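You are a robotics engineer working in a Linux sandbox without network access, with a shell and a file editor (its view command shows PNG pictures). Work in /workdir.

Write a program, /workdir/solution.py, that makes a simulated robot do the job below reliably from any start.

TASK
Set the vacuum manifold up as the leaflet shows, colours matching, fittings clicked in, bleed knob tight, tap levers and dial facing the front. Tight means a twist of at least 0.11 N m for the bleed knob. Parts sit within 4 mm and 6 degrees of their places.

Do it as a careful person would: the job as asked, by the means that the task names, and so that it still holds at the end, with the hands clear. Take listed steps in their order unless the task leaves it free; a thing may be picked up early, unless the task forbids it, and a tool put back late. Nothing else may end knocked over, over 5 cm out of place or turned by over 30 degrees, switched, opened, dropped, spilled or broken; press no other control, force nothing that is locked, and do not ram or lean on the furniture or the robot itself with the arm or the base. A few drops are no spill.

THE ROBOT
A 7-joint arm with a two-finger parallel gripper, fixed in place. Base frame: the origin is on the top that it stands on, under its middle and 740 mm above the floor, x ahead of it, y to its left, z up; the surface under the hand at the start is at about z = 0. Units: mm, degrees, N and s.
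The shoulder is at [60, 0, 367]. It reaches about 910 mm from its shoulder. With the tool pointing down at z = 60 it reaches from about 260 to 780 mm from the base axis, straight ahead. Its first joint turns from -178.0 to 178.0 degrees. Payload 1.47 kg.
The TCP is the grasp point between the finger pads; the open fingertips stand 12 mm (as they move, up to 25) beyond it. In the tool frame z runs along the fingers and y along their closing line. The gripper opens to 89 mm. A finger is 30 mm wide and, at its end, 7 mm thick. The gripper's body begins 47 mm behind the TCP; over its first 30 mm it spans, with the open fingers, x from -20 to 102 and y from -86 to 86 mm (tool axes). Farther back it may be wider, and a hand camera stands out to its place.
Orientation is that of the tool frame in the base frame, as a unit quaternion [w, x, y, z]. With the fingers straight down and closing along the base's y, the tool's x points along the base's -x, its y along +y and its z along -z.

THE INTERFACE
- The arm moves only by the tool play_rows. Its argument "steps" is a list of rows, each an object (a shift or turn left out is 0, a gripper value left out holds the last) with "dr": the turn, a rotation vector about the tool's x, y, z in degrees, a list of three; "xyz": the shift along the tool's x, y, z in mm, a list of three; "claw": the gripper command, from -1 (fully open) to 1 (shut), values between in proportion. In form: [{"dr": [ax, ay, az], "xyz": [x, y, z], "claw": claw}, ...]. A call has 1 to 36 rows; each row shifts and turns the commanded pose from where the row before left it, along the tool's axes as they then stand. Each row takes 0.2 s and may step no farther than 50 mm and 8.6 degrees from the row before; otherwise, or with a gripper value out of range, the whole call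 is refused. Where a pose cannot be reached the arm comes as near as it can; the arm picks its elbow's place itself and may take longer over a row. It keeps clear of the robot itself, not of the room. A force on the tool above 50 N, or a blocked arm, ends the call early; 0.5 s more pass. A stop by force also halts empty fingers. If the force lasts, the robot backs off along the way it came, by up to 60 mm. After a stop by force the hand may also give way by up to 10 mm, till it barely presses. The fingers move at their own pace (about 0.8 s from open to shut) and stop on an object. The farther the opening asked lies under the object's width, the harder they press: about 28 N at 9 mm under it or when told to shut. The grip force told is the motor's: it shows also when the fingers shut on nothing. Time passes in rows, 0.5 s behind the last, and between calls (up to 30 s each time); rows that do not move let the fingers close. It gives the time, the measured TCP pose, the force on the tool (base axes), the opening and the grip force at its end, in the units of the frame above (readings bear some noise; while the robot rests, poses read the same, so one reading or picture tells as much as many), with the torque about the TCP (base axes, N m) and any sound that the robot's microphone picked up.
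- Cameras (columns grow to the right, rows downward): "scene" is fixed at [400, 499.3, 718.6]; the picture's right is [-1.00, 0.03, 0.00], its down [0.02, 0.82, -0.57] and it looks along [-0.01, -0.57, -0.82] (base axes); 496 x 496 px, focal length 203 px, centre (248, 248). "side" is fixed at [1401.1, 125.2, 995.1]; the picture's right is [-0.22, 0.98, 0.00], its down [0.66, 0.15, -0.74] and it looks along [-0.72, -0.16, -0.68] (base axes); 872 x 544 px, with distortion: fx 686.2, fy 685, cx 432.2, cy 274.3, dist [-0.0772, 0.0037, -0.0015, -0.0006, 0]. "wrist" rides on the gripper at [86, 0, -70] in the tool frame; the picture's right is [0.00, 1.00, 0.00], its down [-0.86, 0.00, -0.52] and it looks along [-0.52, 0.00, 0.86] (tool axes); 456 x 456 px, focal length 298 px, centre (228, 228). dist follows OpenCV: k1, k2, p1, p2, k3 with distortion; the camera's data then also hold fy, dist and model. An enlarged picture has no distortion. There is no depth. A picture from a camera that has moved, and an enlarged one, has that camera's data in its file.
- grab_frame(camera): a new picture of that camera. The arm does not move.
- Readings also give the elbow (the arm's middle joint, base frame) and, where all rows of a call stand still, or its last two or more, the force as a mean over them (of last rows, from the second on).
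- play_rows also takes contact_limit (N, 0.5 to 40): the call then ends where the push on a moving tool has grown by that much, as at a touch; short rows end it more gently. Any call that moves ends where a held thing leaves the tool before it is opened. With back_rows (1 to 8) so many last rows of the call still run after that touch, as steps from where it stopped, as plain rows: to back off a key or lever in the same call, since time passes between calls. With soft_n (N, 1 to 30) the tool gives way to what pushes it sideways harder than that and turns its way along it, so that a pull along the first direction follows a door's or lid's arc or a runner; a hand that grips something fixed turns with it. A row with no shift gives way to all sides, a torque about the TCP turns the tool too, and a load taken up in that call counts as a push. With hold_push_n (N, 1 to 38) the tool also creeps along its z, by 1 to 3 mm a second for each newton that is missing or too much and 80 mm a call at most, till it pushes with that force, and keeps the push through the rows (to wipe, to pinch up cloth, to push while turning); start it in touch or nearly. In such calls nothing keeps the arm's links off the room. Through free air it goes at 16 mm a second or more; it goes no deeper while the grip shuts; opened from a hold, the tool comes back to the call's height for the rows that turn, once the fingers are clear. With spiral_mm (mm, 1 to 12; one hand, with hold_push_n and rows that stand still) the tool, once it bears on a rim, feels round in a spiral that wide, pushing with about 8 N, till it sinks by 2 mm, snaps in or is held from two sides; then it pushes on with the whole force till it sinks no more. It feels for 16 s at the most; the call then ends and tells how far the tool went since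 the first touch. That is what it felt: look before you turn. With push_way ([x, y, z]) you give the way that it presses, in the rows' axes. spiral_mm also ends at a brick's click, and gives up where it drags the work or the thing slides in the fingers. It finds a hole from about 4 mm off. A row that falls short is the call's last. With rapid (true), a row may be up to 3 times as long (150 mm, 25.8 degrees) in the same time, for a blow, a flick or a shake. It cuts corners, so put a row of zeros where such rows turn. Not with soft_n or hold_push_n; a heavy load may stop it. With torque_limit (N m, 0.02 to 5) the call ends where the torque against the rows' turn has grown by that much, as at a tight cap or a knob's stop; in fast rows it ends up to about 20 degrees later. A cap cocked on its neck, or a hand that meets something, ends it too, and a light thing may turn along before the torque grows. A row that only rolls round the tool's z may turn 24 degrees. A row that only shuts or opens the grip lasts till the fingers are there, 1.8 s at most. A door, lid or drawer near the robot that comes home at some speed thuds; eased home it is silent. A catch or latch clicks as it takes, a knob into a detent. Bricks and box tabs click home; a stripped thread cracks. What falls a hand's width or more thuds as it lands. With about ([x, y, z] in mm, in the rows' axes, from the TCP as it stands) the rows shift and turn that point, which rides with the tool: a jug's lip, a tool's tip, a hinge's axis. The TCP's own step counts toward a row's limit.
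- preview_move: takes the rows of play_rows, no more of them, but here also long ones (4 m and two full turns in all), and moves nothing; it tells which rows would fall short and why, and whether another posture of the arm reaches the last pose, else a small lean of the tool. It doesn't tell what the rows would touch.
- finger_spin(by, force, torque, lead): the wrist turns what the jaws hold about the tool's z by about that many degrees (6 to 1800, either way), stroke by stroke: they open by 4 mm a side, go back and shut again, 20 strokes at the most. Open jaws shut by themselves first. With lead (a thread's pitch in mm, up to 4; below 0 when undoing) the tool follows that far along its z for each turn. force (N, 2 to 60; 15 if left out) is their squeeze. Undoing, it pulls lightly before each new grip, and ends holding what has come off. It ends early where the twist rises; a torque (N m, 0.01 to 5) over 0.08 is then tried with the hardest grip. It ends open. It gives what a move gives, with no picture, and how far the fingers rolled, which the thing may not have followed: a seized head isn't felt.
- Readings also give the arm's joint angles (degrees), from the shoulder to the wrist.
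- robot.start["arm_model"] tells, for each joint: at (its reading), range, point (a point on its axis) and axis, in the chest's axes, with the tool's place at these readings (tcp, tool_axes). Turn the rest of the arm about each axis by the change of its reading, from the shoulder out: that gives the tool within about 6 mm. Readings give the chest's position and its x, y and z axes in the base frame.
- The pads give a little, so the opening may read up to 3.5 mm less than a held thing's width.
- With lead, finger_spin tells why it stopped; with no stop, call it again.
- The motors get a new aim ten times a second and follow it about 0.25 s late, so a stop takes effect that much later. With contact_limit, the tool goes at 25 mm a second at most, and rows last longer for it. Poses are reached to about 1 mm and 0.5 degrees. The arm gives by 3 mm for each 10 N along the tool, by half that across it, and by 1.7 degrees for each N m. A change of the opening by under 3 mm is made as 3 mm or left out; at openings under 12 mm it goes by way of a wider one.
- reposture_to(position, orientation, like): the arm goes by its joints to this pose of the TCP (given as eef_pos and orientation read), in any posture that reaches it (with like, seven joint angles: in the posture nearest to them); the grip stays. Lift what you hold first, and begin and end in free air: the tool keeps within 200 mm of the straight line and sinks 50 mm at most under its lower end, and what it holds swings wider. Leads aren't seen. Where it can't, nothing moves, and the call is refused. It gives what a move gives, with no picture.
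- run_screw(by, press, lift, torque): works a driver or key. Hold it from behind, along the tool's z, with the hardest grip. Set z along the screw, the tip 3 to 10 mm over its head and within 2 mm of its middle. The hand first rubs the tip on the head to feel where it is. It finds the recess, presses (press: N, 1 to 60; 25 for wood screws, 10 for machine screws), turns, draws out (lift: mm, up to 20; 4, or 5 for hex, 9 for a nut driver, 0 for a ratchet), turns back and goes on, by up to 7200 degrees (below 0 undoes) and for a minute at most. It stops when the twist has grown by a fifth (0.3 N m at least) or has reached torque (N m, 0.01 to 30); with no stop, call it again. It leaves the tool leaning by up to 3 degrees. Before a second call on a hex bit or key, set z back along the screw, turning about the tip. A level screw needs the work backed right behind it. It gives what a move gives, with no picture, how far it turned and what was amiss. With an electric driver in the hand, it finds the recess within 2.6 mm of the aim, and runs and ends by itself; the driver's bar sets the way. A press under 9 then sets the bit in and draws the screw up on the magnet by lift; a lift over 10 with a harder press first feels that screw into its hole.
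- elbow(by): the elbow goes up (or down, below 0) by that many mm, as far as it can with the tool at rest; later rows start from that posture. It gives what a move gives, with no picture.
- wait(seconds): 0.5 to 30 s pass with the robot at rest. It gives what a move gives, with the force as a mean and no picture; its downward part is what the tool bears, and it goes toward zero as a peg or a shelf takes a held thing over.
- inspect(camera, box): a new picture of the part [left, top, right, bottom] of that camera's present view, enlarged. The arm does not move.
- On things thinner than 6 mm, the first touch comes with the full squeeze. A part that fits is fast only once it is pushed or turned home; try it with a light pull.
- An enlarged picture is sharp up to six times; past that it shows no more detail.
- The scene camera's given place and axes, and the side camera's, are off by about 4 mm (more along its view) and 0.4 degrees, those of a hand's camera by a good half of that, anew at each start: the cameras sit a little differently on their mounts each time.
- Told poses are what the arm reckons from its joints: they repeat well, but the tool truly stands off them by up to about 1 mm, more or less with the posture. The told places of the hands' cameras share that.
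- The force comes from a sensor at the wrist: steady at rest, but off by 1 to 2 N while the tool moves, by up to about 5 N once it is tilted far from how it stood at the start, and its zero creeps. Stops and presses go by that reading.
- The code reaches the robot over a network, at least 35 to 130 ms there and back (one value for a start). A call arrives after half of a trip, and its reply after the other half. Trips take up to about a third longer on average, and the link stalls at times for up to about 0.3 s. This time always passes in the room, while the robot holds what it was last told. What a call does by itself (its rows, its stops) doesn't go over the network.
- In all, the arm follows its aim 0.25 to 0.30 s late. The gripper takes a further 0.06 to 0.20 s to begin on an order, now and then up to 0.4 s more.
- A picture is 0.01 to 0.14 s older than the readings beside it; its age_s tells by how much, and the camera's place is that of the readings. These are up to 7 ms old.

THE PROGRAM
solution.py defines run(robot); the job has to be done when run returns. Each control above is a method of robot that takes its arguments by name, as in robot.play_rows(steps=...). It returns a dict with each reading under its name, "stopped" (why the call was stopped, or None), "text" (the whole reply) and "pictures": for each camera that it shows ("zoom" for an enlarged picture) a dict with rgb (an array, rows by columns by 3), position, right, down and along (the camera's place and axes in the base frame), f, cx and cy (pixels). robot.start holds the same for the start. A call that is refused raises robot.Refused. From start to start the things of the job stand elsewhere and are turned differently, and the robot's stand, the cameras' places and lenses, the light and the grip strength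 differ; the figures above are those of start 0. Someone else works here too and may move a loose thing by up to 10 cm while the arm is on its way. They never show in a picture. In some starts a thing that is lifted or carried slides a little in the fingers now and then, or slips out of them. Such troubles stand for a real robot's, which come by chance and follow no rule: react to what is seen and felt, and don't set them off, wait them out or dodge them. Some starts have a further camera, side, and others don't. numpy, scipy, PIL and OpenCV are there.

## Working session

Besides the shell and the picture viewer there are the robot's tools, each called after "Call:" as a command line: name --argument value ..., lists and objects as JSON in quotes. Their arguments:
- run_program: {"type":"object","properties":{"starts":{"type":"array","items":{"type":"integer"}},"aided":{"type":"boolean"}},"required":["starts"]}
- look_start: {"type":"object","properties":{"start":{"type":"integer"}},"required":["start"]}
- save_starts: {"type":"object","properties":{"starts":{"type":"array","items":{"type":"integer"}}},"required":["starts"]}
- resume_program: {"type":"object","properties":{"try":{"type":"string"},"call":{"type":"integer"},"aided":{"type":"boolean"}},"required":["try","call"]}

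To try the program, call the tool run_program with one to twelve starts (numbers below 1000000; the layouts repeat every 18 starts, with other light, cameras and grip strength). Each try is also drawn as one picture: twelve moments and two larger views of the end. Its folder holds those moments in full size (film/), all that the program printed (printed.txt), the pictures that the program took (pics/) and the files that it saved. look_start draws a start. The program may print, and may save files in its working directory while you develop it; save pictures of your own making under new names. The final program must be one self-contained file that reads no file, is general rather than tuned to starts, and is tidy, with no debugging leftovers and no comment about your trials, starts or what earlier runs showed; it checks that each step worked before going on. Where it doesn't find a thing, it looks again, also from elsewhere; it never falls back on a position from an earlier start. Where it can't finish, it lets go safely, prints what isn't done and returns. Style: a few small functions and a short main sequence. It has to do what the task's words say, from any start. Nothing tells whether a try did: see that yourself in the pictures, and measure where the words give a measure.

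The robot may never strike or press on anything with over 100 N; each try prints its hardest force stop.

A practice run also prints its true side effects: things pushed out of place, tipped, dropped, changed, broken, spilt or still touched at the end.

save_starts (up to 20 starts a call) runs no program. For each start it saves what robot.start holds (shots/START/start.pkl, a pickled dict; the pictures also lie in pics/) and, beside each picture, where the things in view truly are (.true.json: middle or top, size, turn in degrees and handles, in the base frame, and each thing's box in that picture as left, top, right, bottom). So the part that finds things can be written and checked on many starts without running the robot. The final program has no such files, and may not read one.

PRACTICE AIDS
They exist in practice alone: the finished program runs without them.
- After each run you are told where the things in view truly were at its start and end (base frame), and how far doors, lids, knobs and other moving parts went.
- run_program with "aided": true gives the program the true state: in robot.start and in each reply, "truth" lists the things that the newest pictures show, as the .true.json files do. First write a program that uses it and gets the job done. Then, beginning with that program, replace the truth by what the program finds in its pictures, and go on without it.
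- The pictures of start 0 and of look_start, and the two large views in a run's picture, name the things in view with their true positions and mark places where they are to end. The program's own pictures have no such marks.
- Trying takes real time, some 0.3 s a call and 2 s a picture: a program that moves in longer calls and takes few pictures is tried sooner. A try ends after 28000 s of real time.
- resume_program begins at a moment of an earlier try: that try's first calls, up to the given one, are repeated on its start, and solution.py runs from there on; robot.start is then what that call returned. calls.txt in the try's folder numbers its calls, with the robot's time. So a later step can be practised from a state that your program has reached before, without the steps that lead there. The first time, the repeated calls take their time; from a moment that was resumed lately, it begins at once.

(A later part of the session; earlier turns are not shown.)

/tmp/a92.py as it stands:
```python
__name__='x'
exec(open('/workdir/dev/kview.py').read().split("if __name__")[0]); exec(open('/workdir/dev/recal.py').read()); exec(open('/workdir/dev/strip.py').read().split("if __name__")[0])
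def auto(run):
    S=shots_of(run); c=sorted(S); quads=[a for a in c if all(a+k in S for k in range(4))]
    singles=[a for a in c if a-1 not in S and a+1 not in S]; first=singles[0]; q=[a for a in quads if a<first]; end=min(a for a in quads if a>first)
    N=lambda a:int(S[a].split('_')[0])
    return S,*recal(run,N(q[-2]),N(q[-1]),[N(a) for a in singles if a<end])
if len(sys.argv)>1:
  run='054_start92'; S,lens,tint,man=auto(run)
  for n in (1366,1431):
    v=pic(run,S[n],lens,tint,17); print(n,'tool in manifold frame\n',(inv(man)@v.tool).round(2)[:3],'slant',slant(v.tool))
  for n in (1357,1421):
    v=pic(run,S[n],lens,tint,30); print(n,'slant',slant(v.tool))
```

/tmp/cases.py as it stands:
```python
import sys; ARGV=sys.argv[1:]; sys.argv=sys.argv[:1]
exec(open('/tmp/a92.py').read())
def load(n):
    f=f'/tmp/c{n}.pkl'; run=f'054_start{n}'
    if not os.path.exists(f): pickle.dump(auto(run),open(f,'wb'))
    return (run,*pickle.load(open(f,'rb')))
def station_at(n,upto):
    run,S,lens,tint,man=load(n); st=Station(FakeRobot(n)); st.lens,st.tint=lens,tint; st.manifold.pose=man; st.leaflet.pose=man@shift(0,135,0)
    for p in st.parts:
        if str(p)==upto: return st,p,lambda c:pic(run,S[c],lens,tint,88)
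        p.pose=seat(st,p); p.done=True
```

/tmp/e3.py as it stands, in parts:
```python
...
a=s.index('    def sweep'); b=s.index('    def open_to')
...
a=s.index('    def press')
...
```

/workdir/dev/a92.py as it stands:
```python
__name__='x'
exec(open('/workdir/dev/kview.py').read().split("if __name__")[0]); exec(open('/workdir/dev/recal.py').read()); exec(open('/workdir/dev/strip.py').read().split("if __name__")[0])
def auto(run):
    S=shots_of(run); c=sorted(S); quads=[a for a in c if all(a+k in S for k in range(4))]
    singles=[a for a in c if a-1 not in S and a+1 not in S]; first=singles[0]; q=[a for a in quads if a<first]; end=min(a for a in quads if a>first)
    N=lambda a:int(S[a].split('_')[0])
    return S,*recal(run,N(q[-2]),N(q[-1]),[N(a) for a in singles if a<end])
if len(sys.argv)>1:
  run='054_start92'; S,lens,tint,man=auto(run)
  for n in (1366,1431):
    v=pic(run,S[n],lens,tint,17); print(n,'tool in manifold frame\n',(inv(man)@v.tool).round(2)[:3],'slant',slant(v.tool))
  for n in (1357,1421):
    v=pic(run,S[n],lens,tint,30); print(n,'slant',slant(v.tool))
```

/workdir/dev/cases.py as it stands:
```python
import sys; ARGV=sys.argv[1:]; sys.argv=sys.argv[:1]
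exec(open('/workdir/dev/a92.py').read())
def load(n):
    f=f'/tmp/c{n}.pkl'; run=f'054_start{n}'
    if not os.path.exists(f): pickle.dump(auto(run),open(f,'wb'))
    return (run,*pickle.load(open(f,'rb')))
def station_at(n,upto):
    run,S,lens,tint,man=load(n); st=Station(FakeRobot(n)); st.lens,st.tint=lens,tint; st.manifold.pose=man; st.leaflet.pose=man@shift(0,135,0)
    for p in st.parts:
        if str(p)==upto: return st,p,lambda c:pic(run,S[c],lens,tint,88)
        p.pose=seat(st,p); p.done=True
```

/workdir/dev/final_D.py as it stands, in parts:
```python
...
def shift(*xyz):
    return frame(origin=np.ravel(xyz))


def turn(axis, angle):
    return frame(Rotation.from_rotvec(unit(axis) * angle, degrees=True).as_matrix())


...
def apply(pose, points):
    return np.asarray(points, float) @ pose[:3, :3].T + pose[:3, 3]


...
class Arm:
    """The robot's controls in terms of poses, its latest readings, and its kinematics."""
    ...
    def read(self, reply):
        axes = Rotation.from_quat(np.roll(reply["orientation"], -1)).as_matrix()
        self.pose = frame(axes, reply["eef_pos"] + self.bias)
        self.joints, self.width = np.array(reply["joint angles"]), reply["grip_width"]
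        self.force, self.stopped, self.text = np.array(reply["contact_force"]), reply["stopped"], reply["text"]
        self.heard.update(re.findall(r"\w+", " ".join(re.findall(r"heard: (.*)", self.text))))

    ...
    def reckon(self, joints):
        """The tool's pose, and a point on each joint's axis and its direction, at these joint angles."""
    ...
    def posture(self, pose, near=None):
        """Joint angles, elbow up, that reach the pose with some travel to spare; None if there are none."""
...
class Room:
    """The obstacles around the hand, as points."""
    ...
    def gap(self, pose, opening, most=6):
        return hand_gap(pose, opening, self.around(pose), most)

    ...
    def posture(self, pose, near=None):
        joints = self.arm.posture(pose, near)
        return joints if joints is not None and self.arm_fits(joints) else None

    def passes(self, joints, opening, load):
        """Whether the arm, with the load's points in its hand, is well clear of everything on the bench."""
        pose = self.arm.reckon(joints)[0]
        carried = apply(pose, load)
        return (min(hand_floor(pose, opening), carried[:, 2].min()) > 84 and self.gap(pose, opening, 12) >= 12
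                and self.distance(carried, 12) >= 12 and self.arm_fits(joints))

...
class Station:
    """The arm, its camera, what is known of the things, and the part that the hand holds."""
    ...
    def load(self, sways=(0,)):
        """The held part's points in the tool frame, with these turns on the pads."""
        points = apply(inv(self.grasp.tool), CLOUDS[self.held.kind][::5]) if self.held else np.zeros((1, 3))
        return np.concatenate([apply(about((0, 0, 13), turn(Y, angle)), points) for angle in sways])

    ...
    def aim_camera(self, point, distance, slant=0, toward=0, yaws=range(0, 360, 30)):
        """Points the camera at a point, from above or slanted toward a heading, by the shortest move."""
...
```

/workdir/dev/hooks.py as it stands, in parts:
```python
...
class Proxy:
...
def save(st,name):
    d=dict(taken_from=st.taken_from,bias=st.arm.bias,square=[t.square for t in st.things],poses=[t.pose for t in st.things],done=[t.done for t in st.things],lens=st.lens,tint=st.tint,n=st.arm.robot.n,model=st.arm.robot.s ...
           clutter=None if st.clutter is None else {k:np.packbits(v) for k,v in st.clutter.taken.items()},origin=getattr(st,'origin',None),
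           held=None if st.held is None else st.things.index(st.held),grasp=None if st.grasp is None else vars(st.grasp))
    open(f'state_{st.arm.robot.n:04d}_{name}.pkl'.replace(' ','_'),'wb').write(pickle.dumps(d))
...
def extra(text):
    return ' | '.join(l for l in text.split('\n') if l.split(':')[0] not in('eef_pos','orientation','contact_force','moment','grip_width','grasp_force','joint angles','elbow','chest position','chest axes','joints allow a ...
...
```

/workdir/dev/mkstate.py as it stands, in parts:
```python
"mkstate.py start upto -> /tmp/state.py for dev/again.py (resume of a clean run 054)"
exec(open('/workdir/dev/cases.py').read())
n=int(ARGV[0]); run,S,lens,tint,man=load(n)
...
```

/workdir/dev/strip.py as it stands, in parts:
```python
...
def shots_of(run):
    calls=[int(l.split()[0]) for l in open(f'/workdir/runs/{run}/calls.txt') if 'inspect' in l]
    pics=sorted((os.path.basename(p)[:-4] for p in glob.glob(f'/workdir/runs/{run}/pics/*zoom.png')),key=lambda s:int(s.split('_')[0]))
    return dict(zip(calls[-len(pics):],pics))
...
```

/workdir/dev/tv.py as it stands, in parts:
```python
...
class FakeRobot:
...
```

View /tmp/knobs.png

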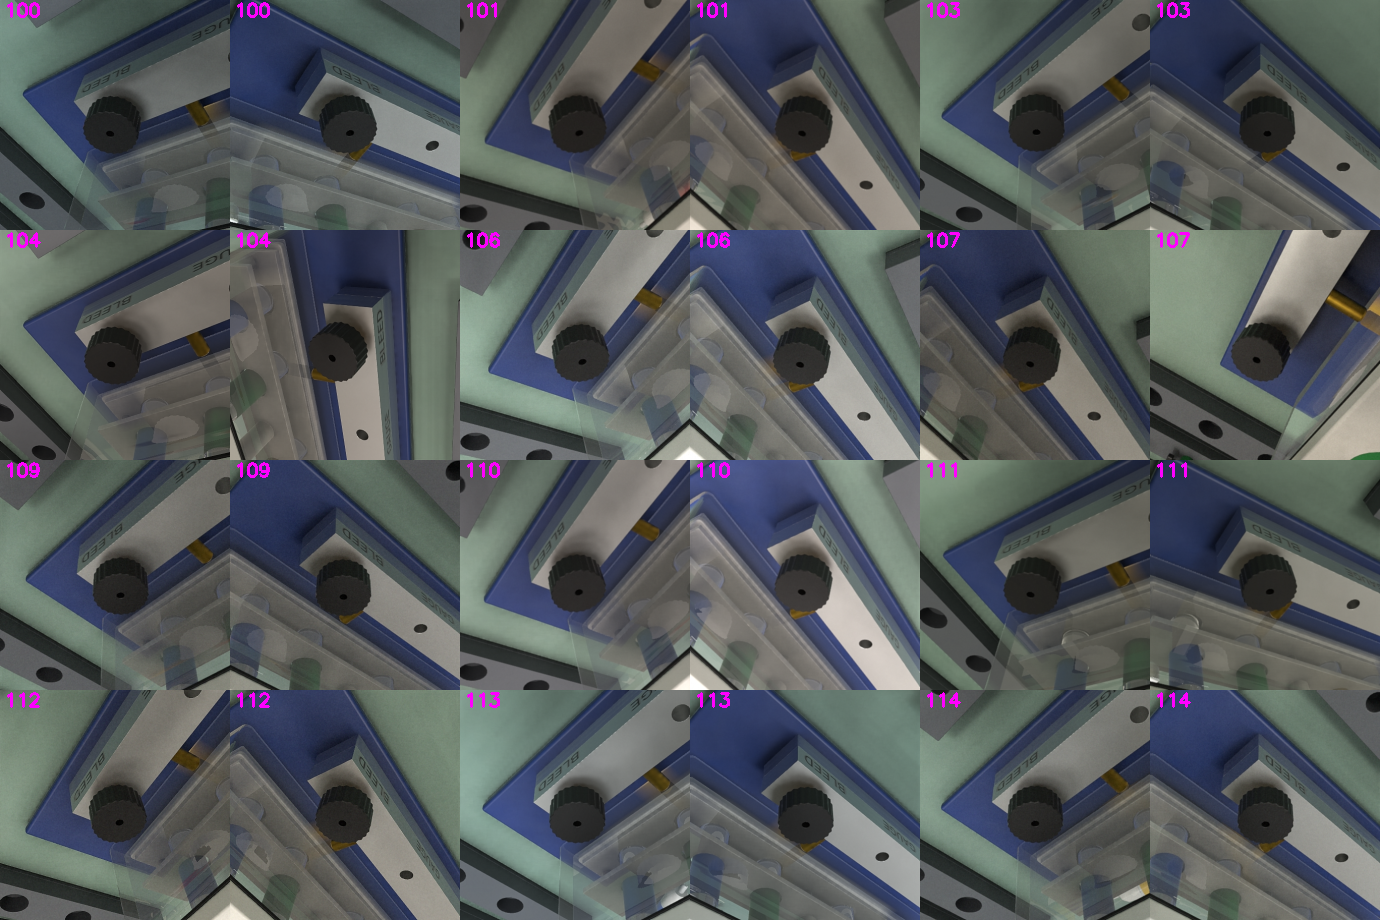

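```bash
cd /workdir; export OMP_NUM_THREADS=1; cat > /tmp/t14.py <<'E'
exec(open('/workdir/dev/cases.py').read())
from PIL import Image
run='059_start104'; S=shots_of(run); c=sorted(S)
singles=[a for a in c if a-1 not in S and a+1 not in S]
print(singles[:40])
ims=[]
for k in singles[5:35]:
    im=np.array(Image.open(f'/workdir/runs/{run}/pics/{S[k]}.png').convert('RGB')); im=cv2.resize(im,(230,230),interpolation=cv2.INTER_AREA)
    cv2.putText(im,str(k),(4,16),0,.6,(255,0,255),2); ims.append(im)
Image.fromarray(np.vstack([np.hstack(ims[i:i+6]) for i in range(0,30,6)])).save('/tmp/m104.png')
E
python3 -u /tmp/t14.py; for n in 103 109 110 111 112 113 114; do echo == $n; grep -v -E " s (play_rows|wait|inspect|reposture_to|finger_spin)$" runs/059_start$n/calls.txt | head -8 | cut -c1-160; done
```

```text
[17, 23, 26, 32, 36, 75, 78, 81, 85, 89, 99, 110, 114, 119, 123, 128, 132, 197, 201, 206, 210, 265, 268, 271, 277, 283, 292, 310, 313, 317, 320, 381, 388, 394, 403, 415, 418, 421, 426, 431]
== 103
== 109
== 110
== 111
== 112
== 113
== 114
```

View /tmp/m104.png

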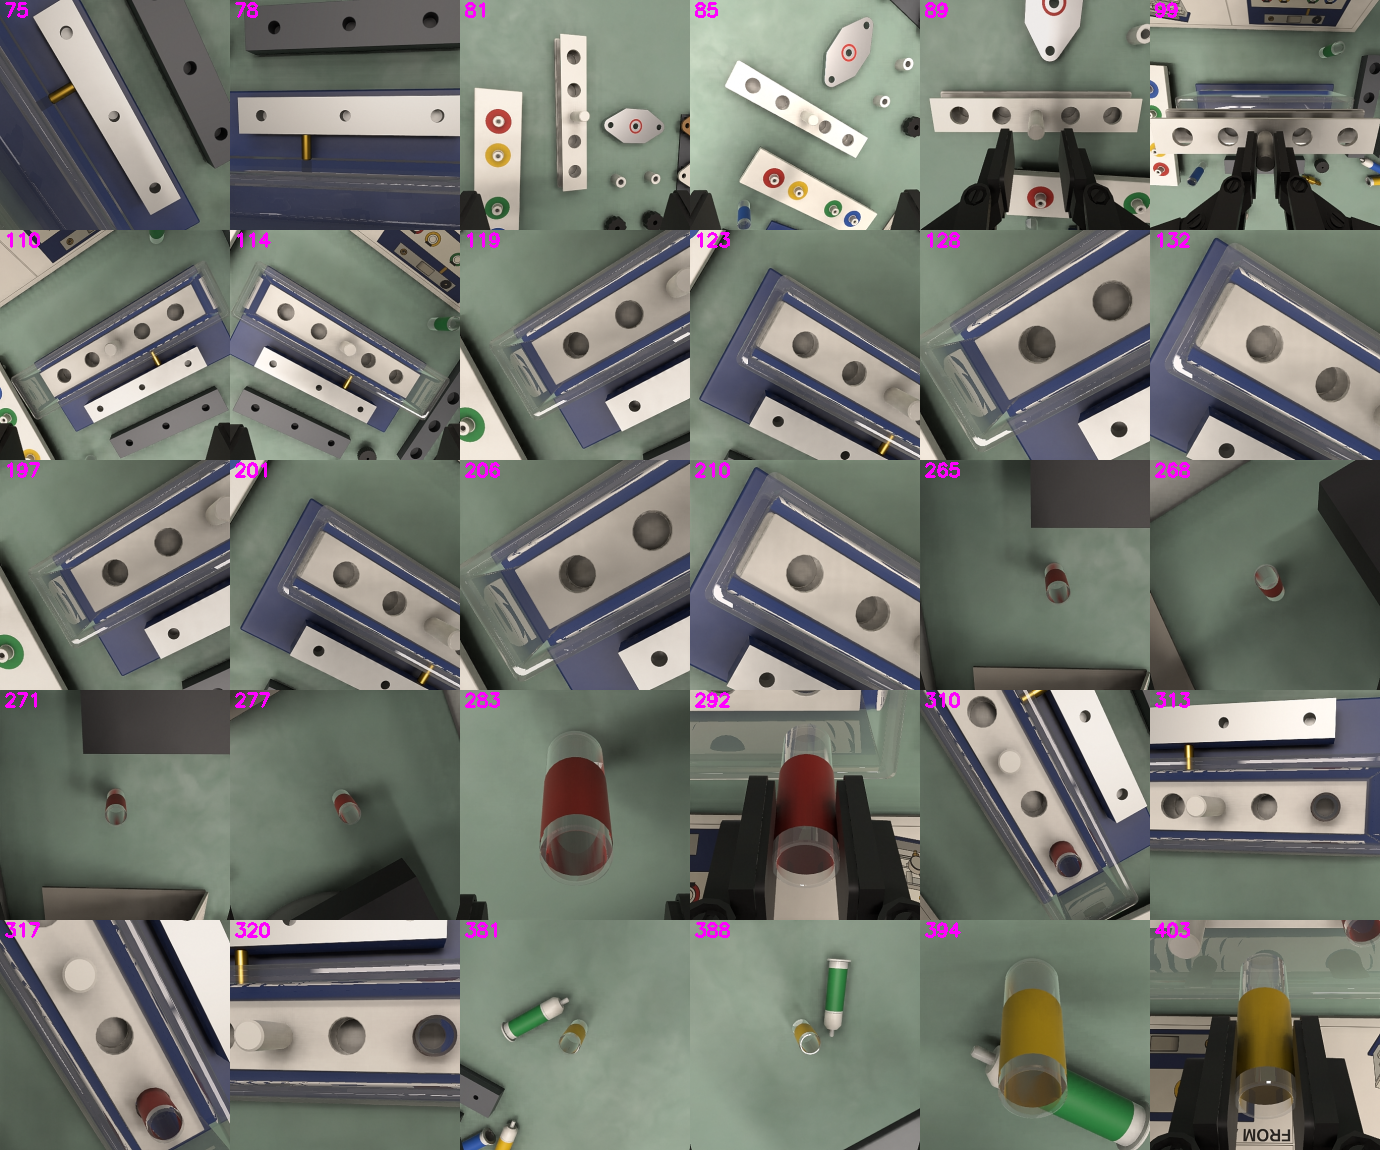

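```bash
cd /workdir; export OMP_NUM_THREADS=1; cat runs/059_start104/printed.txt; sed -n 1,135p runs/059_start104/calls.txt | awk '{printf "%s:%s:%s ", $1,$2,substr($4,1,4)}'; echo; cat > /tmp/t15.py <<'E'
exec(open('/workdir/dev/cases.py').read())
from PIL import Image
run='059_start104'; S=shots_of(run); c=sorted(S)
singles=[a for a in c if a-1 not in S and a+1 not in S]
print(singles[35:110]); print([a for a in c if all(a+k in S for k in range(4))])
E
python3 -u /tmp/t15.py; grep -c . runs/059_start104/calls.txt; ls runs/059_start104/pics | wc -l; grep -c inspect runs/059_start104/calls.txt
```

```text
Setback: the manifold is not where it was.
Setback: the manifold is not where it was.
Setback: the manifold is not where it was.
Setback: the red vial is nowhere to be seen.
The manifold is set up.
1:0.9:play 2:2.7:repo 3:4.5:repo 4:6.2:repo 5:7.3:wait 6:7.5:insp 7:7.6:insp 8:7.7:insp 9:7.9:insp 10:10.5:wait 11:10.7:insp 12:10.8:insp 13:10.9:insp 14:11.1:insp 15:13.2:repo 16:14.4:wait 17:14.5:insp 18:16.4:repo 19:18.0:repo 20:19.6:repo 21:21.2:repo 22:22.3:wait 23:22.5:insp 24:24.4:repo 25:25.6:wait 26:25.7:insp 27:27.7:repo 28:30.2:repo 29:32.8:repo 30:34.6:repo 31:35.7:wait 32:35.8:insp 33:37.5:repo 34:38.9:repo 35:40.1:wait 36:40.2:insp 37:47.4:repo 38:48.8:repo 39:49.9:wait 40:50.0:insp 41:50.2:insp 42:50.3:insp 43:50.5:insp 44:53.4:repo 45:54.5:wait 46:54.7:insp 47:54.8:insp 48:54.9:insp 49:55.1:insp 50:57.0:repo 51:58.1:wait 52:58.2:insp 53:58.4:insp 54:58.5:insp 55:58.6:insp 56:61.1:play 57:62.2:play 58:63.7:play 59:64.5:play 60:65.5:play 61:66.8:play 62:97.6:play 63:103.8:play 64:104.7:play 65:105.6:play 66:111.6:play 67:112.5:play 68:113.4:play 69:119.8:play 70:120.7:play 71:121.5:play 72:123.3:repo 73:124.9:repo 74:126.0:wait 75:126.2:insp 76:128.2:repo 77:129.4:wait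 78:129.5:insp 79:133.9:repo 80:135.1:wait 81:135.2:insp 82:137.3:repo 83:139.1:repo 84:140.2:wait 85:140.3:insp 86:146.3:play 87:147.7:repo 88:148.8:wait 89:148.9:insp 90:152.0:play 91:153.8:play 92:155.2:play 93:156.3:play 94:158.1:play 95:159.8:repo 96:161.3:repo 97:162.8:repo 98:164.0:wait 99:164.1:insp 100:166.9:play 101:171.4:play 102:172.3:play 103:173.2:play 104:174.2:play 105:175.9:play 106:177.0:play 107:178.5:play 108:180.3:repo 109:181.6:wait 110:181.7:insp 111:183.4:repo 112:184.9:repo 113:186.0:wait 114:186.1:insp 115:187.1:play 116:188.9:repo 117:190.4:repo 118:191.5:wait 119:191.6:insp 120:193.3:repo 121:194.8:repo 122:195.9:wait 123:196.0:insp 124:198.0:play 125:199.8:repo 126:201.2:repo 127:202.3:wait 128:202.4:insp 129:204.2:repo 130:205.6:repo 131:206.8:wait 132:206.9:insp 133:209.4:repo 134:210.8:repo 135:212.0:wait 
[415, 418, 421, 426, 431, 440, 460, 463, 466, 471, 475, 484, 495, 498, 501, 505, 509, 518, 531, 534, 541, 544, 547, 551, 556, 565, 577, 581, 688, 692, 696, 699, 702, 708, 713, 724, 739, 746, 766, 771, 775, 778, 781, 786, 792, 802, 816, 820, 834, 839, 855, 860, 879, 884, 888, 892, 896, 899, 906, 915, 924, 929, 950, 955, 959, 963, 971, 975, 980, 989, 998, 1003, 1023, 1027, 1031]
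[6, 11, 40, 46, 52, 136, 142, 149, 155, 161, 167, 174, 180, 187, 214, 220, 227, 233, 239, 245, 252, 258, 324, 330, 336, 342, 348, 354, 360, 367, 375]
1568
610
302
```

```bash
cd /workdir; export OMP_NUM_THREADS=1; cat > /tmp/t16.py <<'E'
exec(open('/workdir/dev/cases.py').read())
run='059_start104'; S=shots_of(run)
print(open(f'/workdir/runs/{run}/pics/{S[52]}.json').read()[:900])
st=Station(FakeRobot(104)); st.manifold.pose=shift(118,-450,0)@turn(Z,90); st.leaflet.pose=st.manifold.pose@shift(0,135,0)
room=st.room()
for c in (36,40,46,52,75):
    v=pic(run,S[c]); j=st.arm.posture(v.tool)
    print(c,v.tool[:3,3].round(),'x',v.tool[:3,0].round(2),'z',v.tool[:3,2].round(2),None if j is None else j.round())
    if j is not None:
        _,points,_=st.arm.reckon(j); links=np.r_[np.linspace(points[1], points[3], 5)[2:], np.linspace(points[3], points[4], 7), points[6:]]
        print('   passes',room.passes(j,88,np.zeros((1,3))),'gap',room.gap(v.tool,88,30),'links',room.tree.query(links)[0].round())
print(st.arm.limits)
E
python3 -u /tmp/t16.py; grep -n -A8 "class FakeRobot" dev/*.py | head -20
```

```text
{"position": [287.3, -259.7, 430.5], "right": [0.867, -0.4983, -0.0], "down": [-0.4932, -0.8583, 0.1419], "along": [-0.0707, -0.123, -0.9899], "f": 596.1, "cx": 456.0, "cy": 456.0, "age_s": 0.066}
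36 [ 216. -490.  266.] x [0.6  0.76 0.25] z [-0.02  0.32 -0.95] [ -75.   27.    1.   89.    4.   82. -128.]
   passes True gap 30 links [187. 255. 325. 325. 338. 359. 388. 424. 441. 429. 318.]
40 [ 112. -673.  332.] x [ 0.8  -0.46  0.4 ] z [ 0.35 -0.19 -0.92] [-94.  33.   4.  76.  21.  62. -70.]
   passes True gap 30 links [180. 246. 317. 317. 341. 373. 369. 364. 358. 353. 308.]
46 [ 242. -506.  332.] x [0.8  0.46 0.39] z [ 0.34  0.2  -0.92] [ -81.   18.    2.   94.   22.   77. -116.]
   passes True gap 30 links [198. 266. 325. 325. 346. 365. 391. 424. 441. 442. 374.]
52 [ 262. -305.  332.] x [0.46 0.8  0.39] z [ 0.2   0.34 -0.92] [ -69.   -9.    1.  126.   18.   79. -134.]
   passes True gap 30 links [200. 201. 202. 202. 256. 311. 341. 350. 369. 396. 371.]
75 [ 157. -468.  187.] x [0.46 0.85 0.25] z [ 0.2   0.18 -0.96] [ -85.   19.    2.  117.   14.   54. -154.]
   passes True gap 30 links [197. 266. 323. 323. 323. 319. 325. 342. 342. 330. 234.]
[[-175.  175.]
 [-116.  118.]
 [-175.  175.]
 [  -3.  181.]
 [-175.  175.]
 [ -95.  178.]
 [-175.  175.]]
dev/tv.py:18:class FakeRobot:
dev/tv.py-19-    def __init__(s,n): s.start=pickle.load(open(f'/workdir/shots/{int(n)%18}/start.pkl','rb'))
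dev/tv.py-20-def pic(run,name,lens=CAMERA,tint=np.array([-.11,-.08]),opening=88):
dev/tv.py-21-    from PIL import Image
dev/tv.py-22-    d=json.load(open(f'/workdir/runs/{run}/pics/{name}.json')); d['rgb']=np.array(Image.open(f'/workdir/runs/{run}/pics/{name}.png').convert('RGB'))
dev/tv.py-23-    return mk([d],tint,lens,opening)
dev/tv.py-24-def state(run,pat):
dev/tv.py-25-    d=pickle.load(open(sorted(glob.glob(f'/workdir/runs/{run}/state_*{pat}*.pkl'))[0],'rb')); s=Station(FakeRobot(run.split('start')[1])); s.lens,s.tint=d['lens'],d['tint']
dev/tv.py-26-    for t,a,b in zip(s.things,d['poses'],d['done']): t.pose,t.done=a,b
```

```bash
cd /workdir; cat dev/build.sh; cat dev/mkstate.py; sed -n 1,40p dev/hooks.py | cut -c1-220; python3 dev/mkstate.py 2>&1 | tail -2
```

```text
#!/bin/bash
# usage: build.sh [extra dev files...]
cd /workdir; python3 - "$@" <<'P'
import sys,glob
fs=sorted(glob.glob('src/*.py'))+sys.argv[1:]
open('solution.py','w').write('\n\n\n'.join(open(f).read().strip('\n') for f in fs)+'\n')
P
python3 -c "import ast;ast.parse(open('/workdir/solution.py').read())" && wc -l solution.py
"mkstate.py start upto -> /tmp/state.py for dev/again.py (resume of a clean run 054)"
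exec(open('/workdir/dev/cases.py').read())
n=int(ARGV[0]); run,S,lens,tint,man=load(n)
f=json.load(open(sorted(glob.glob(f'/workdir/runs/{run}/pics/*wrist.json'))[0]))['f']
open('/tmp/state.py','w').write(f'MAN=np.array({man.tolist()})\nLENS=np.array({lens.tolist()})\nTINT=np.array({np.array(tint).tolist()})\nFOCAL={f}\nUPTO={ARGV[1]!r}\nMODEL={FakeRobot(n).start["arm_model"]!r}\n')
print(f)
import pickle, time
np.set_printoptions(precision=2, suppress=True, linewidth=200)
def overlay(view,things,k=1):
    im=cv2.resize(np.clip(view.rgb,0,255).astype(np.uint8),None,fx=k,fy=k,interpolation=cv2.INTER_CUBIC)
    for t in things:
        if t is None or t.pose is None: continue
        for paint,o,_ in draw(t,view):
            if paint!='any': cv2.polylines(im,[np.int32(np.clip((o+.5)*k-.5,-9000,9000)*16)],True,(255,0,255),1,cv2.LINE_AA,4)
    return im
N=[0]
def show(name,view,things):
    N[0]+=1; cv2.imwrite(f'v{N[0]:03d}_{name}.jpg'.replace(' ','_'),overlay(view,things)[...,::-1])
def pack(v): return (np.clip(v.rgb,0,255).astype(np.uint8),v.f,v.centre+.5,v.tool,v.opening)
class Proxy:
    def __init__(s,r,n=0): s._r=r; s.n=n; s.start=r.start; s.Refused=r.Refused
    def __getattr__(s,k):
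        f=getattr(s._r,k)
        def g(**a): s.n+=1; return f(**a)
        return g
def save(st,name):
    d=dict(taken_from=st.taken_from,bias=st.arm.bias,square=[t.square for t in st.things],poses=[t.pose for t in st.things],done=[t.done for t in st.things],lens=st.lens,tint=st.tint,n=st.arm.robot.n,model=st.arm.robot.s
           clutter=None if st.clutter is None else {k:np.packbits(v) for k,v in st.clutter.taken.items()},origin=getattr(st,'origin',None),
           held=None if st.held is None else st.things.index(st.held),grasp=None if st.grasp is None else vars(st.grasp))
    open(f'state_{st.arm.robot.n:04d}_{name}.pkl'.replace(' ','_'),'wb').write(pickle.dumps(d))
def begin(robot):
    if 'STATE' not in globals(): return Station(Proxy(robot))
    import base64,gzip; d=pickle.loads(gzip.decompress(base64.b64decode(STATE))); p=Proxy(robot,d['n']); p.start=dict(robot.start,arm_model=d['model'],pictures={'wrist':{'f':d['f']}})
    st=Station(p); st.lens,st.tint=d['lens'],d['tint']
    for t,a,b in zip(st.things,d['poses'],d['done']): t.pose,t.done=a,b
    if d['held'] is not None: st.held,st.grasp=st.things[d['held']],Grasp(**d['grasp'])
    st.clutter=Clutter(st.manifold.pose); st.taken_from=d.get('taken_from'); st.arm.bias=d.get('bias',np.zeros(3)); st.arm.read(robot.start)
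    for t,q in zip(st.things,d.get('square',[])): t.square=q
    for k,v in (d.get('clutter') or {}).items(): t=st.clutter.taken[k]; t[:]=np.unpackbits(v)[:t.size].reshape(t.shape)
    return st
def extra(text):
    return ' | '.join(l for l in text.split('\n') if l.split(':')[0] not in('eef_pos','orientation','contact_force','moment','grip_width','grasp_force','joint angles','elbow','chest position','chest axes','joints allow a
def showpts(name,view,pts,things=()):
    im=overlay(view,things)
    for P in pts:
        for u,v in view.project(P).round().astype(int):
          ~~~~^^^
IndexError: list index out of range
```

Call:
save_starts --starts '[104]'

```text
shots/104: start.pkl, pics/000_scene.true.json, pics/000_wrist.true.json, pics/000_side.true.json
```

```bash
cd /workdir; python3 - <<'E'
import pickle
s=pickle.load(open('/workdir/shots/104/start.pkl','rb'))
open('/tmp/r104.py','w').write(f'MODEL={s["arm_model"]!r}\nFOCAL={s["pictures"]["wrist"]["f"]}\n'+'''
def why(room,j,opening,load):
    pose,points,_=room.arm.reckon(j); links=np.r_[np.linspace(points[1], points[3], 5)[2:], np.linspace(points[3], points[4], 7), points[6:]]
    return f"gap {room.gap(pose,opening,30):.0f} links {room.tree.query(links)[0].round()} elbow {points[3].round()}"
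plain_route=Room.route
def route(room,goal,opening,load,near):
    try:
        r=plain_route(room,goal,opening,load,near); print('  route ok',r[0],room.arm.pose[:3,3].round(),room.arm.joints.round(),'->',r[1].round()); return r
    except Setback:
        print('  NO route',room.arm.pose[:3,3].round(),room.arm.joints.round(),'goal',goal[:3,3].round(),near.round(),why(room,room.arm.joints,opening,load)); raise
Room.route=route
def run(robot):
    p=Proxy(robot); p.start=dict(robot.start,arm_model=MODEL,pictures={'wrist':{'f':FOCAL}})
    st=Station(p); st.manifold.pose=shift(118,-450,0)@turn(Z,90); st.leaflet.pose=st.manifold.pose@shift(0,135,0)
    print(st.arm.joints)
    for x,y in ((370, -40), (200, 60), (-20, 60)):
        print('spot',x,y); print(st.aim_camera(apply(st.manifold.pose,(x,y,0)),430))
''')
E
bash dev/build.sh dev/hooks.py /tmp/r104.py
```

```text
2056 solution.py
```

Call:
resume_program --try "059_start104" --call 55

```text
start 104: the program ran to its end; ended at 66 s after 7 calls; force stops 0; side effects: none; picture: runs/061_start104/film.png
truly, at the start (base frame, mm): vial carrier middle [253.0, -760.0, 38.0], turned -179.0 degrees; manifold lid middle [167.0, -653.0, 22.0], turned 177.0 degrees; red vial middle [-116.0, -185.0, 30.0], turned 43.0 degrees; yellow vial middle [301.0, -13.0, 30.0], turned 153.0 degrees; green vial middle [24.0, -343.0, 30.0], turned 138.0 degrees; blue vial middle [258.0, -587.0, 30.0], turned 41.0 degrees; red tap middle [58.0, -191.0, 28.0], turned 89.0 degrees; red cartridge middle [338.0, -381.0, 9.0], turned 77.0 degrees; yellow tap middle [110.0, -192.0, 28.0], turned 89.0 degrees; yellow cartridge middle [292.0, -180.0, 9.0], turned 95.0 degrees; green tap middle [162.0, -193.0,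 28.0], turned 89.0 degrees; green cartridge middle [259.0, -22.0, 9.0], turned 57.0 degrees; blue tap middle [214.0, -194.0, 28.0], turned 89.0 degrees; blue cartridge middle [255.0, -213.0, 9.0], turned -119.0 degrees; brass hose nipple middle [294.0, -344.0, 8.0], turned 156.0 degrees; small dial gauge middle [378.0, -518.0, 11.0], turned 166.0 degrees
truly, at the end (base frame, mm): vial carrier middle [253.0, -760.0, 38.0], turned -179.0 degrees; manifold lid middle [167.0, -653.0, 22.0], turned 177.0 degrees; red vial middle [-116.0, -185.0, 30.0], turned 43.0 degrees; yellow vial middle [301.0, -13.0, 30.0], turned 153.0 degrees; green vial middle [24.0, -343.0, 30.0], turned 138.0 degrees; blue vial middle [258.0, -587.0, 30.0], turned 41.0 degrees; red tap middle [58.0, -191.0, 28.0], turned 89.0 degrees; red cartridge middle [338.0, -381.0, 9.0], turned 77.0 degrees; yellow tap middle [110.0, -192.0, 28.0], turned 89.0 degrees; yellow cartridge middle [292.0, -180.0, 9.0], turned 95.0 degrees; green tap middle [162.0, -193.0, 28.0], turned 89.0 degrees; green cartridge middle [259.0, -22.0, 9.0], turned 57.0 degrees; blue tap middle [214.0, -194.0, 28.0], turned 89.0 degrees; blue cartridge middle [255.0, -213.0, 9.0], turned -119.0 degrees; brass hose nipple middle [294.0, -344.0, 8.0], turned 156.0 degrees; small dial gauge middle [378.0, -518.0, 11.0], turned 166.0 degrees
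98. -129.] goal [  13. -496.  332.] [-105.   18.    2.   93.   16.   86. -137.] gap 30 links [127.  92.  58.  58. 109. 164. 221. 278. 335. 393. 323.] elbow [-24. 117. 628.]
  NO route [ 170. -195.  421.] [ -59.  -39.  -14.  134.   10.   98. -129.] goal [  13. -444.  332.] [-106.   -9.    1.  129.   27.   57.  -90.] gap 30 links [127.  92.  58.  58. 109. 164. 221. 278. 335. 393. 323.] elbow [-24. 117. 628.]
  NO route [ 170. -195.  421.] [ -59.  -39.  -14.  134.   10.   98. -129.] goal [   7. -470.  332.] [-108.    5.    2.  111.   23.   72. -116.] gap 30 links [127.  92.  58.  58. 109. 164. 221. 278. 335. 393. 323.] elbow [-24. 117. 628.]
  NO route [ 170. -195.  421.] [ -59.  -39.  -14.  134.   10.   98. -129.] goal [  58. -419.  332.] [-90. -25.  -0. 149.   0.  33.  -0.] gap 30 links [127.  92.  58.  58. 109. 164. 221. 278. 335. 393. 323.] elbow [-24. 117. 628.]
  NO route [ 170. -195.  421.] [ -59.  -39.  -14.  134.   10.   98. -129.] goal [  32. -515.  332.] [ -98.   28.    1.   78.    8.   96. -158.] gap 30 links [127.  92.  58.  58. 109. 164. 221. 278. 335. 393. 323.] elbow [-24. 117. 628.]
  NO route [ 170. -195.  421.] [ -59.  -39.  -14.  134.   10.   98. -129.] goal [  32. -425.  332.] [-98. -20.  -1. 143.  22.  41. -54.] gap 30 links [127.  92.  58.  58. 109. 164. 221. 278. 335. 393. 323.] elbow [-24. 117. 628.]
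  NO route [ 170. -195.  421.] [ -59.  -39.  -14.  134.   10.   98. -129.] goal [  84. -425.  332.] [-82. -20.   1. 143. -22.  41.  53.] gap 30 links [127.  92.  58.  58. 109. 164. 221. 278. 335. 393. 323.] elbow [-24. 117. 628.]
  NO route [ 170. -195.  421.] [ -59.  -39.  -14.  134.   10.   98. -129.] goal [ 103. -444.  332.] [-74.  -9.  -0. 129. -27.  57.  90.] gap 30 links [127.  92.  58.  58. 109. 164. 221. 278. 335. 393. 323.] elbow [-24. 117. 628.]
  NO route [ 170. -195.  421.] [ -59.  -39.  -14.  134.   10.   98. -129.] goal [ 109. -470.  332.] [-72.   5.  -2. 112. -23.  72. 115.] gap 30 links [127.  92.  58.  58. 109. 164. 221. 278. 335. 393. 323.] elbow [-24. 117. 628.]
  NO route [ 170. -195.  421.] [ -59.  -39.  -14.  134.   10.   98. -129.] goal [ 103. -496.  332.] [-76.  18.  -2.  93. -16.  85. 136.] gap 30 links [127.  92.  58.  58. 109. 164. 221. 278. 335. 393. 323.] elbow [-24. 117. 628.]
  NO route [ 170. -195.  421.] [ -59.  -39.  -14.  134.   10.   98. -129.] goal [  84. -515.  332.] [-82.  27.  -1.  78.  -8.  96. 157.] gap 30 links [127.  92.  58.  58. 109. 164. 221. 278. 335. 393. 323.] elbow [-24. 117. 628.]
False
```

```bash
cd /workdir; cp dev/final_D.py solution.py; head -22 runs/061_start104/printed.txt | cut -c1-260; python3 - <<'E'
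s=open('/workdir/solution.py').read()
print(len(s))
E
grep -rn "no clear way" runs/05[0-9]_*/printed.txt | cut -c1-120 | sort | uniq -c | head -20; grep -rn "is not where it was" runs/05[0-9]_*/printed.txt | cut -c1-120| cut -d: -f1,3- | sort | uniq -c | head
```

```text
[ -65.8   -9.4   -1.9  126.    18.    78.5 -133.6]
spot 370 -40
  route ok -0.0 [ 262. -305.  333.] [ -66.   -9.   -2.  126.   18.   78. -134.] -> [ -83.  -56.   -1.  157.   13.   97. -144.]
  route ok 6.100000000000023 [ 170. -195.  354.] [ -61.  -38.  -13.  145.    9.   88. -132.] -> [-100.  -70.   -2.  158.   16.  106. -128.]
  route ok 60.0 [ 170. -196.  360.] [ -61.  -39.  -13.  144.    9.   89. -132.] -> [-100.  -65.   -2.  147.   17.  113. -126.]
  NO route [ 170. -195.  421.] [ -59.  -39.  -14.  134.   10.   98. -129.] goal [ 113. -106.  332.] [-100.  -71.   -2.  163.   16.  103. -129.] gap 30 links [127.  92.  58.  58. 109. 164. 221. 278. 335. 393. 323.] elbow [-24. 117. 628.]
  NO route [ 170. -195.  421.] [ -59.  -39.  -14.  134.   10.   98. -129.] goal [107. -80. 332.] [-122.  -91.   -3.  167.   18.  115. -115.] gap 30 links [127.  92.  58.  58. 109. 164. 221. 278. 335. 393. 323.] elbow [-24. 117. 628.]
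  NO route [ 170. -195.  421.] [ -59.  -39.  -14.  134.   10.   98. -129.] goal [209. -80. 332.] [-18. -43.   0. 151.  -7.  94. 163.] gap 30 links [127.  92.  58.  58. 109. 164. 221. 278. 335. 393. 323.] elbow [-24. 117. 628.]
  NO route [ 170. -195.  421.] [ -59.  -39.  -14.  134.   10.   98. -129.] goal [203. -54. 332.] [ -2. -51.   1. 155. -11.  96. 149.] gap 30 links [127.  92.  58.  58. 109. 164. 221. 278. 335. 393. 323.] elbow [-24. 117. 628.]
  NO route [ 170. -195.  421.] [ -59.  -39.  -14.  134.   10.   98. -129.] goal [184. -35. 332.] [ 15. -65.   2. 161. -15. 100. 135.] gap 30 links [127.  92.  58.  58. 109. 164. 221. 278. 335. 393. 323.] elbow [-24. 117. 628.]
  NO route [ 170. -195.  421.] [ -59.  -39.  -14.  134.   10.   98. -129.] goal [158. -29. 332.] [ 34. -83.   3. 166. -17. 110. 120.] gap 30 links [127.  92.  58.  58. 109. 164. 221. 278. 335. 393. 323.] elbow [-24. 117. 628.]
  NO route [ 170. -195.  421.] [ -59.  -39.  -14.  134.   10.   98. -129.] goal [132. -35. 332.] [  65. -102.    4.  167.  -19.  127.  114.] gap 30 links [127.  92.  58.  58. 109. 164. 221. 278. 335. 393. 323.] elbow [-24. 117. 628.]
False
spot 200 60
  NO route [ 170. -195.  421.] [ -59.  -39.  -14.  134.   10.   98. -129.] goal [  32. -295.  332.] [-102.  -15.    0.  131.    7.   87. -163.] gap 30 links [127.  92.  58.  58. 109. 164. 221. 278. 335. 393. 323.] elbow [-24. 117. 628.]
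  NO route [ 170. -195.  421.] [ -59.  -39.  -14.  134.   10.   98. -129.] goal [  13. -276.  332.] [-112.  -23.    0.  138.   14.   84. -146.] gap 30 links [127.  92.  58.  58. 109. 164. 221. 278. 335. 393. 323.] elbow [-24. 117. 628.]
  NO route [ 170. -195.  421.] [ -59.  -39.  -14.  134.   10.   98. -129.] goal [   7. -250.  332.] [-120.  -36.   -0.  148.   20.   80. -126.] gap 30 links [127.  92.  58.  58. 109. 164. 221. 278. 335. 393. 323.] elbow [-24. 117. 628.]
  NO route [ 170. -195.  421.] [ -59.  -39.  -14.  134.   10.   98. -129.] goal [  13. -224.  332.] [-123.  -54.   -1.  160.   23.   77. -100.] gap 30 links [127.  92.  58.  58. 109. 164. 221. 278. 335. 393. 323.] elbow [-24. 117. 628.]
  NO route [ 170. -195.  421.] [ -59.  -39.  -14.  134.   10.   98. -129.] goal [ 103. -276.  332.] [-69. -23.  -0. 138. -14.  84. 145.] gap 30 links [127.  92.  58.  58. 109. 164. 221. 278. 335. 393. 323.] elbow [-24. 117. 628.]
  NO route [ 170. -195.  421.] [ -59.  -39.  -14.  134.   10.   98. -129.] goal [  84. -295.  332.] [-79. -15.  -0. 131.  -8.  87. 163.] gap 30 links [127.  92.  58.  58. 109. 164. 221. 278. 335. 393. 323.] elbow [-24. 117. 628.]
  NO route [ 170. -195.  421.] [ -59.  -39.  -14.  134.   10.   98. -129.] goal [  32. -205.  332.] [-118.  -78.   -1.  170.   19.   76.  -61.] gap 30 links [127.  92.  58.  58. 109. 164. 221. 278. 335. 393. 323.] elbow [-24. 117. 628.]
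  NO route [ 170. -195.  421.] [ -59.  -39.  -14.  134.   10.   98. -129.] goal [  58. -199.  332.] [-91. -94.  -0. 175.   0.  75.  -1.] gap 30 links [127.  92.  58.  58. 109. 164. 221. 278. 335. 393. 323.] elbow [-24. 117. 628.]
95233
      1 runs/054_start108/printed.txt:1:Setback: there is no clear way to go.
      1 runs/059_start113/printed.txt:2:Setback: there is no clear way to go.
      1 runs/054_start92/printed.txt:Setback: the lid is not where it was.
      3 runs/059_start104/printed.txt:Setback: the manifold is not where it was.
```

```bash
cd /workdir; cat >> /tmp/r104.py <<'E'
plain_call=Arm.call
def call(arm,control,**a):
    try: plain_call(arm,control,**a)
    except Setback as e: print('   REFUSED',e,np.round(a.get('like',0))); raise
    print('  ',control,arm.pose[:3,3].round(),arm.joints.round(),arm.stopped,'|',extra(arm.text)[:300],re.findall('elbow.*',arm.text))
Arm.call=call
Room.route=plain_route
E
bash dev/build.sh dev/hooks.py /tmp/r104.py
```

```text
2063 solution.py
```

Call:
resume_program --try "059_start104" --call 55

```text
start 104: the program ran to its end; ended at 66 s after 7 calls; force stops 0; side effects: none; picture: runs/062_start104/film.png
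truly, at the start (base frame, mm): vial carrier middle [253.0, -760.0, 38.0], turned -179.0 degrees; manifold lid middle [167.0, -653.0, 22.0], turned 177.0 degrees; red vial middle [-116.0, -185.0, 30.0], turned 43.0 degrees; yellow vial middle [301.0, -13.0, 30.0], turned 153.0 degrees; green vial middle [24.0, -343.0, 30.0], turned 138.0 degrees; blue vial middle [258.0, -587.0, 30.0], turned 41.0 degrees; red tap middle [58.0, -191.0, 28.0], turned 89.0 degrees; red cartridge middle [338.0, -381.0, 9.0], turned 77.0 degrees; yellow tap middle [110.0, -192.0, 28.0], turned 89.0 degrees; yellow cartridge middle [292.0, -180.0, 9.0], turned 95.0 degrees; green tap middle [162.0, -193.0, 28.0], turned 89.0 degrees; green cartridge middle [259.0, -22.0, 9.0], turned 57.0 degrees; blue tap middle [214.0, -194.0, 28.0], turned 89.0 degrees; blue cartridge middle [255.0, -213.0, 9.0], turned -119.0 degrees; brass hose nipple middle [294.0, -344.0, 8.0], turned 156.0 degrees; small dial gauge middle [378.0, -518.0, 11.0], turned 166.0 degrees
truly, at the end (base frame, mm): vial carrier middle [253.0, -760.0, 38.0], turned -179.0 degrees; manifold lid middle [167.0, -653.0, 22.0], turned 177.0 degrees; red vial middle [-116.0, -185.0, 30.0], turned 43.0 degrees; yellow vial middle [301.0, -13.0, 30.0], turned 153.0 degrees; green vial middle [24.0, -343.0, 30.0], turned 138.0 degrees; blue vial middle [258.0, -587.0, 30.0], turned 41.0 degrees; red tap middle [58.0, -191.0, 28.0], turned 89.0 degrees; red cartridge middle [338.0, -381.0, 9.0], turned 77.0 degrees; yellow tap middle [110.0, -192.0, 28.0], turned 89.0 degrees; yellow cartridge middle [292.0, -180.0, 9.0], turned 95.0 degrees; green tap middle [162.0, -193.0, 28.0], turned 89.0 degrees; green cartridge middle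 [259.0, -22.0, 9.0], turned 57.0 degrees; blue tap middle [214.0, -194.0, 28.0], turned 89.0 degrees; blue cartridge middle [255.0, -213.0, 9.0], turned -119.0 degrees; brass hose nipple middle [294.0, -344.0, 8.0], turned 156.0 degrees; small dial gauge middle [378.0, -518.0, 11.0], turned 166.0 degrees
[ -65.8   -9.4   -1.9  126.    18.    78.5 -133.6]
spot 370 -40
   REFUSED reposture_to was refused: it found no way there; nothing moved [ -83.  -56.   -1.  157.   13.   97. -144.]
   play_rows [ 227. -271.  348.] [ -67.  -18.   -4.  132.   17.   82. -135.] None | t: 60.9 ['elbow: [40.0, 38.0, 662.0]']
   play_rows [ 196. -234.  354.] [ -68.  -28.   -6.  139.   14.   86. -136.] None | t: 61.9 ['elbow: [19.9, 83.0, 650.1]']
   play_rows [ 171. -197.  353.] [ -61.  -39.  -13.  145.    9.   88. -132.] None | t: 63.3 ['elbow: [-20.0, 119.1, 627.9]']
   play_rows [ 171. -197.  353.] [ -61.  -38.  -13.  145.    9.   88. -132.] None | t: 64.2 | out of reach, approached as far as the arm can: row 1 (row 1: the arm would meet the robot's body; short by 22.0 mm and 0.0 degrees) ['elbow: [-20.1, 118.1, 627.9]']
   play_rows [ 171. -196.  360.] [ -59.  -39.  -15.  144.    9.   89. -131.] None | t: 65.1 ['elbow: [-26.0, 116.9, 626.9]']
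   play_rows [ 171. -196.  420.] [ -57.  -39.  -15.  135.    9.   98. -128.] None | t: 66.2 ['elbow: [-30.0, 116.1, 626.0]']
False
spot 200 60
False
spot -20 60
False
```

```bash
cd /workdir; cp dev/final_D.py solution.py
```

```text
(no output)
```

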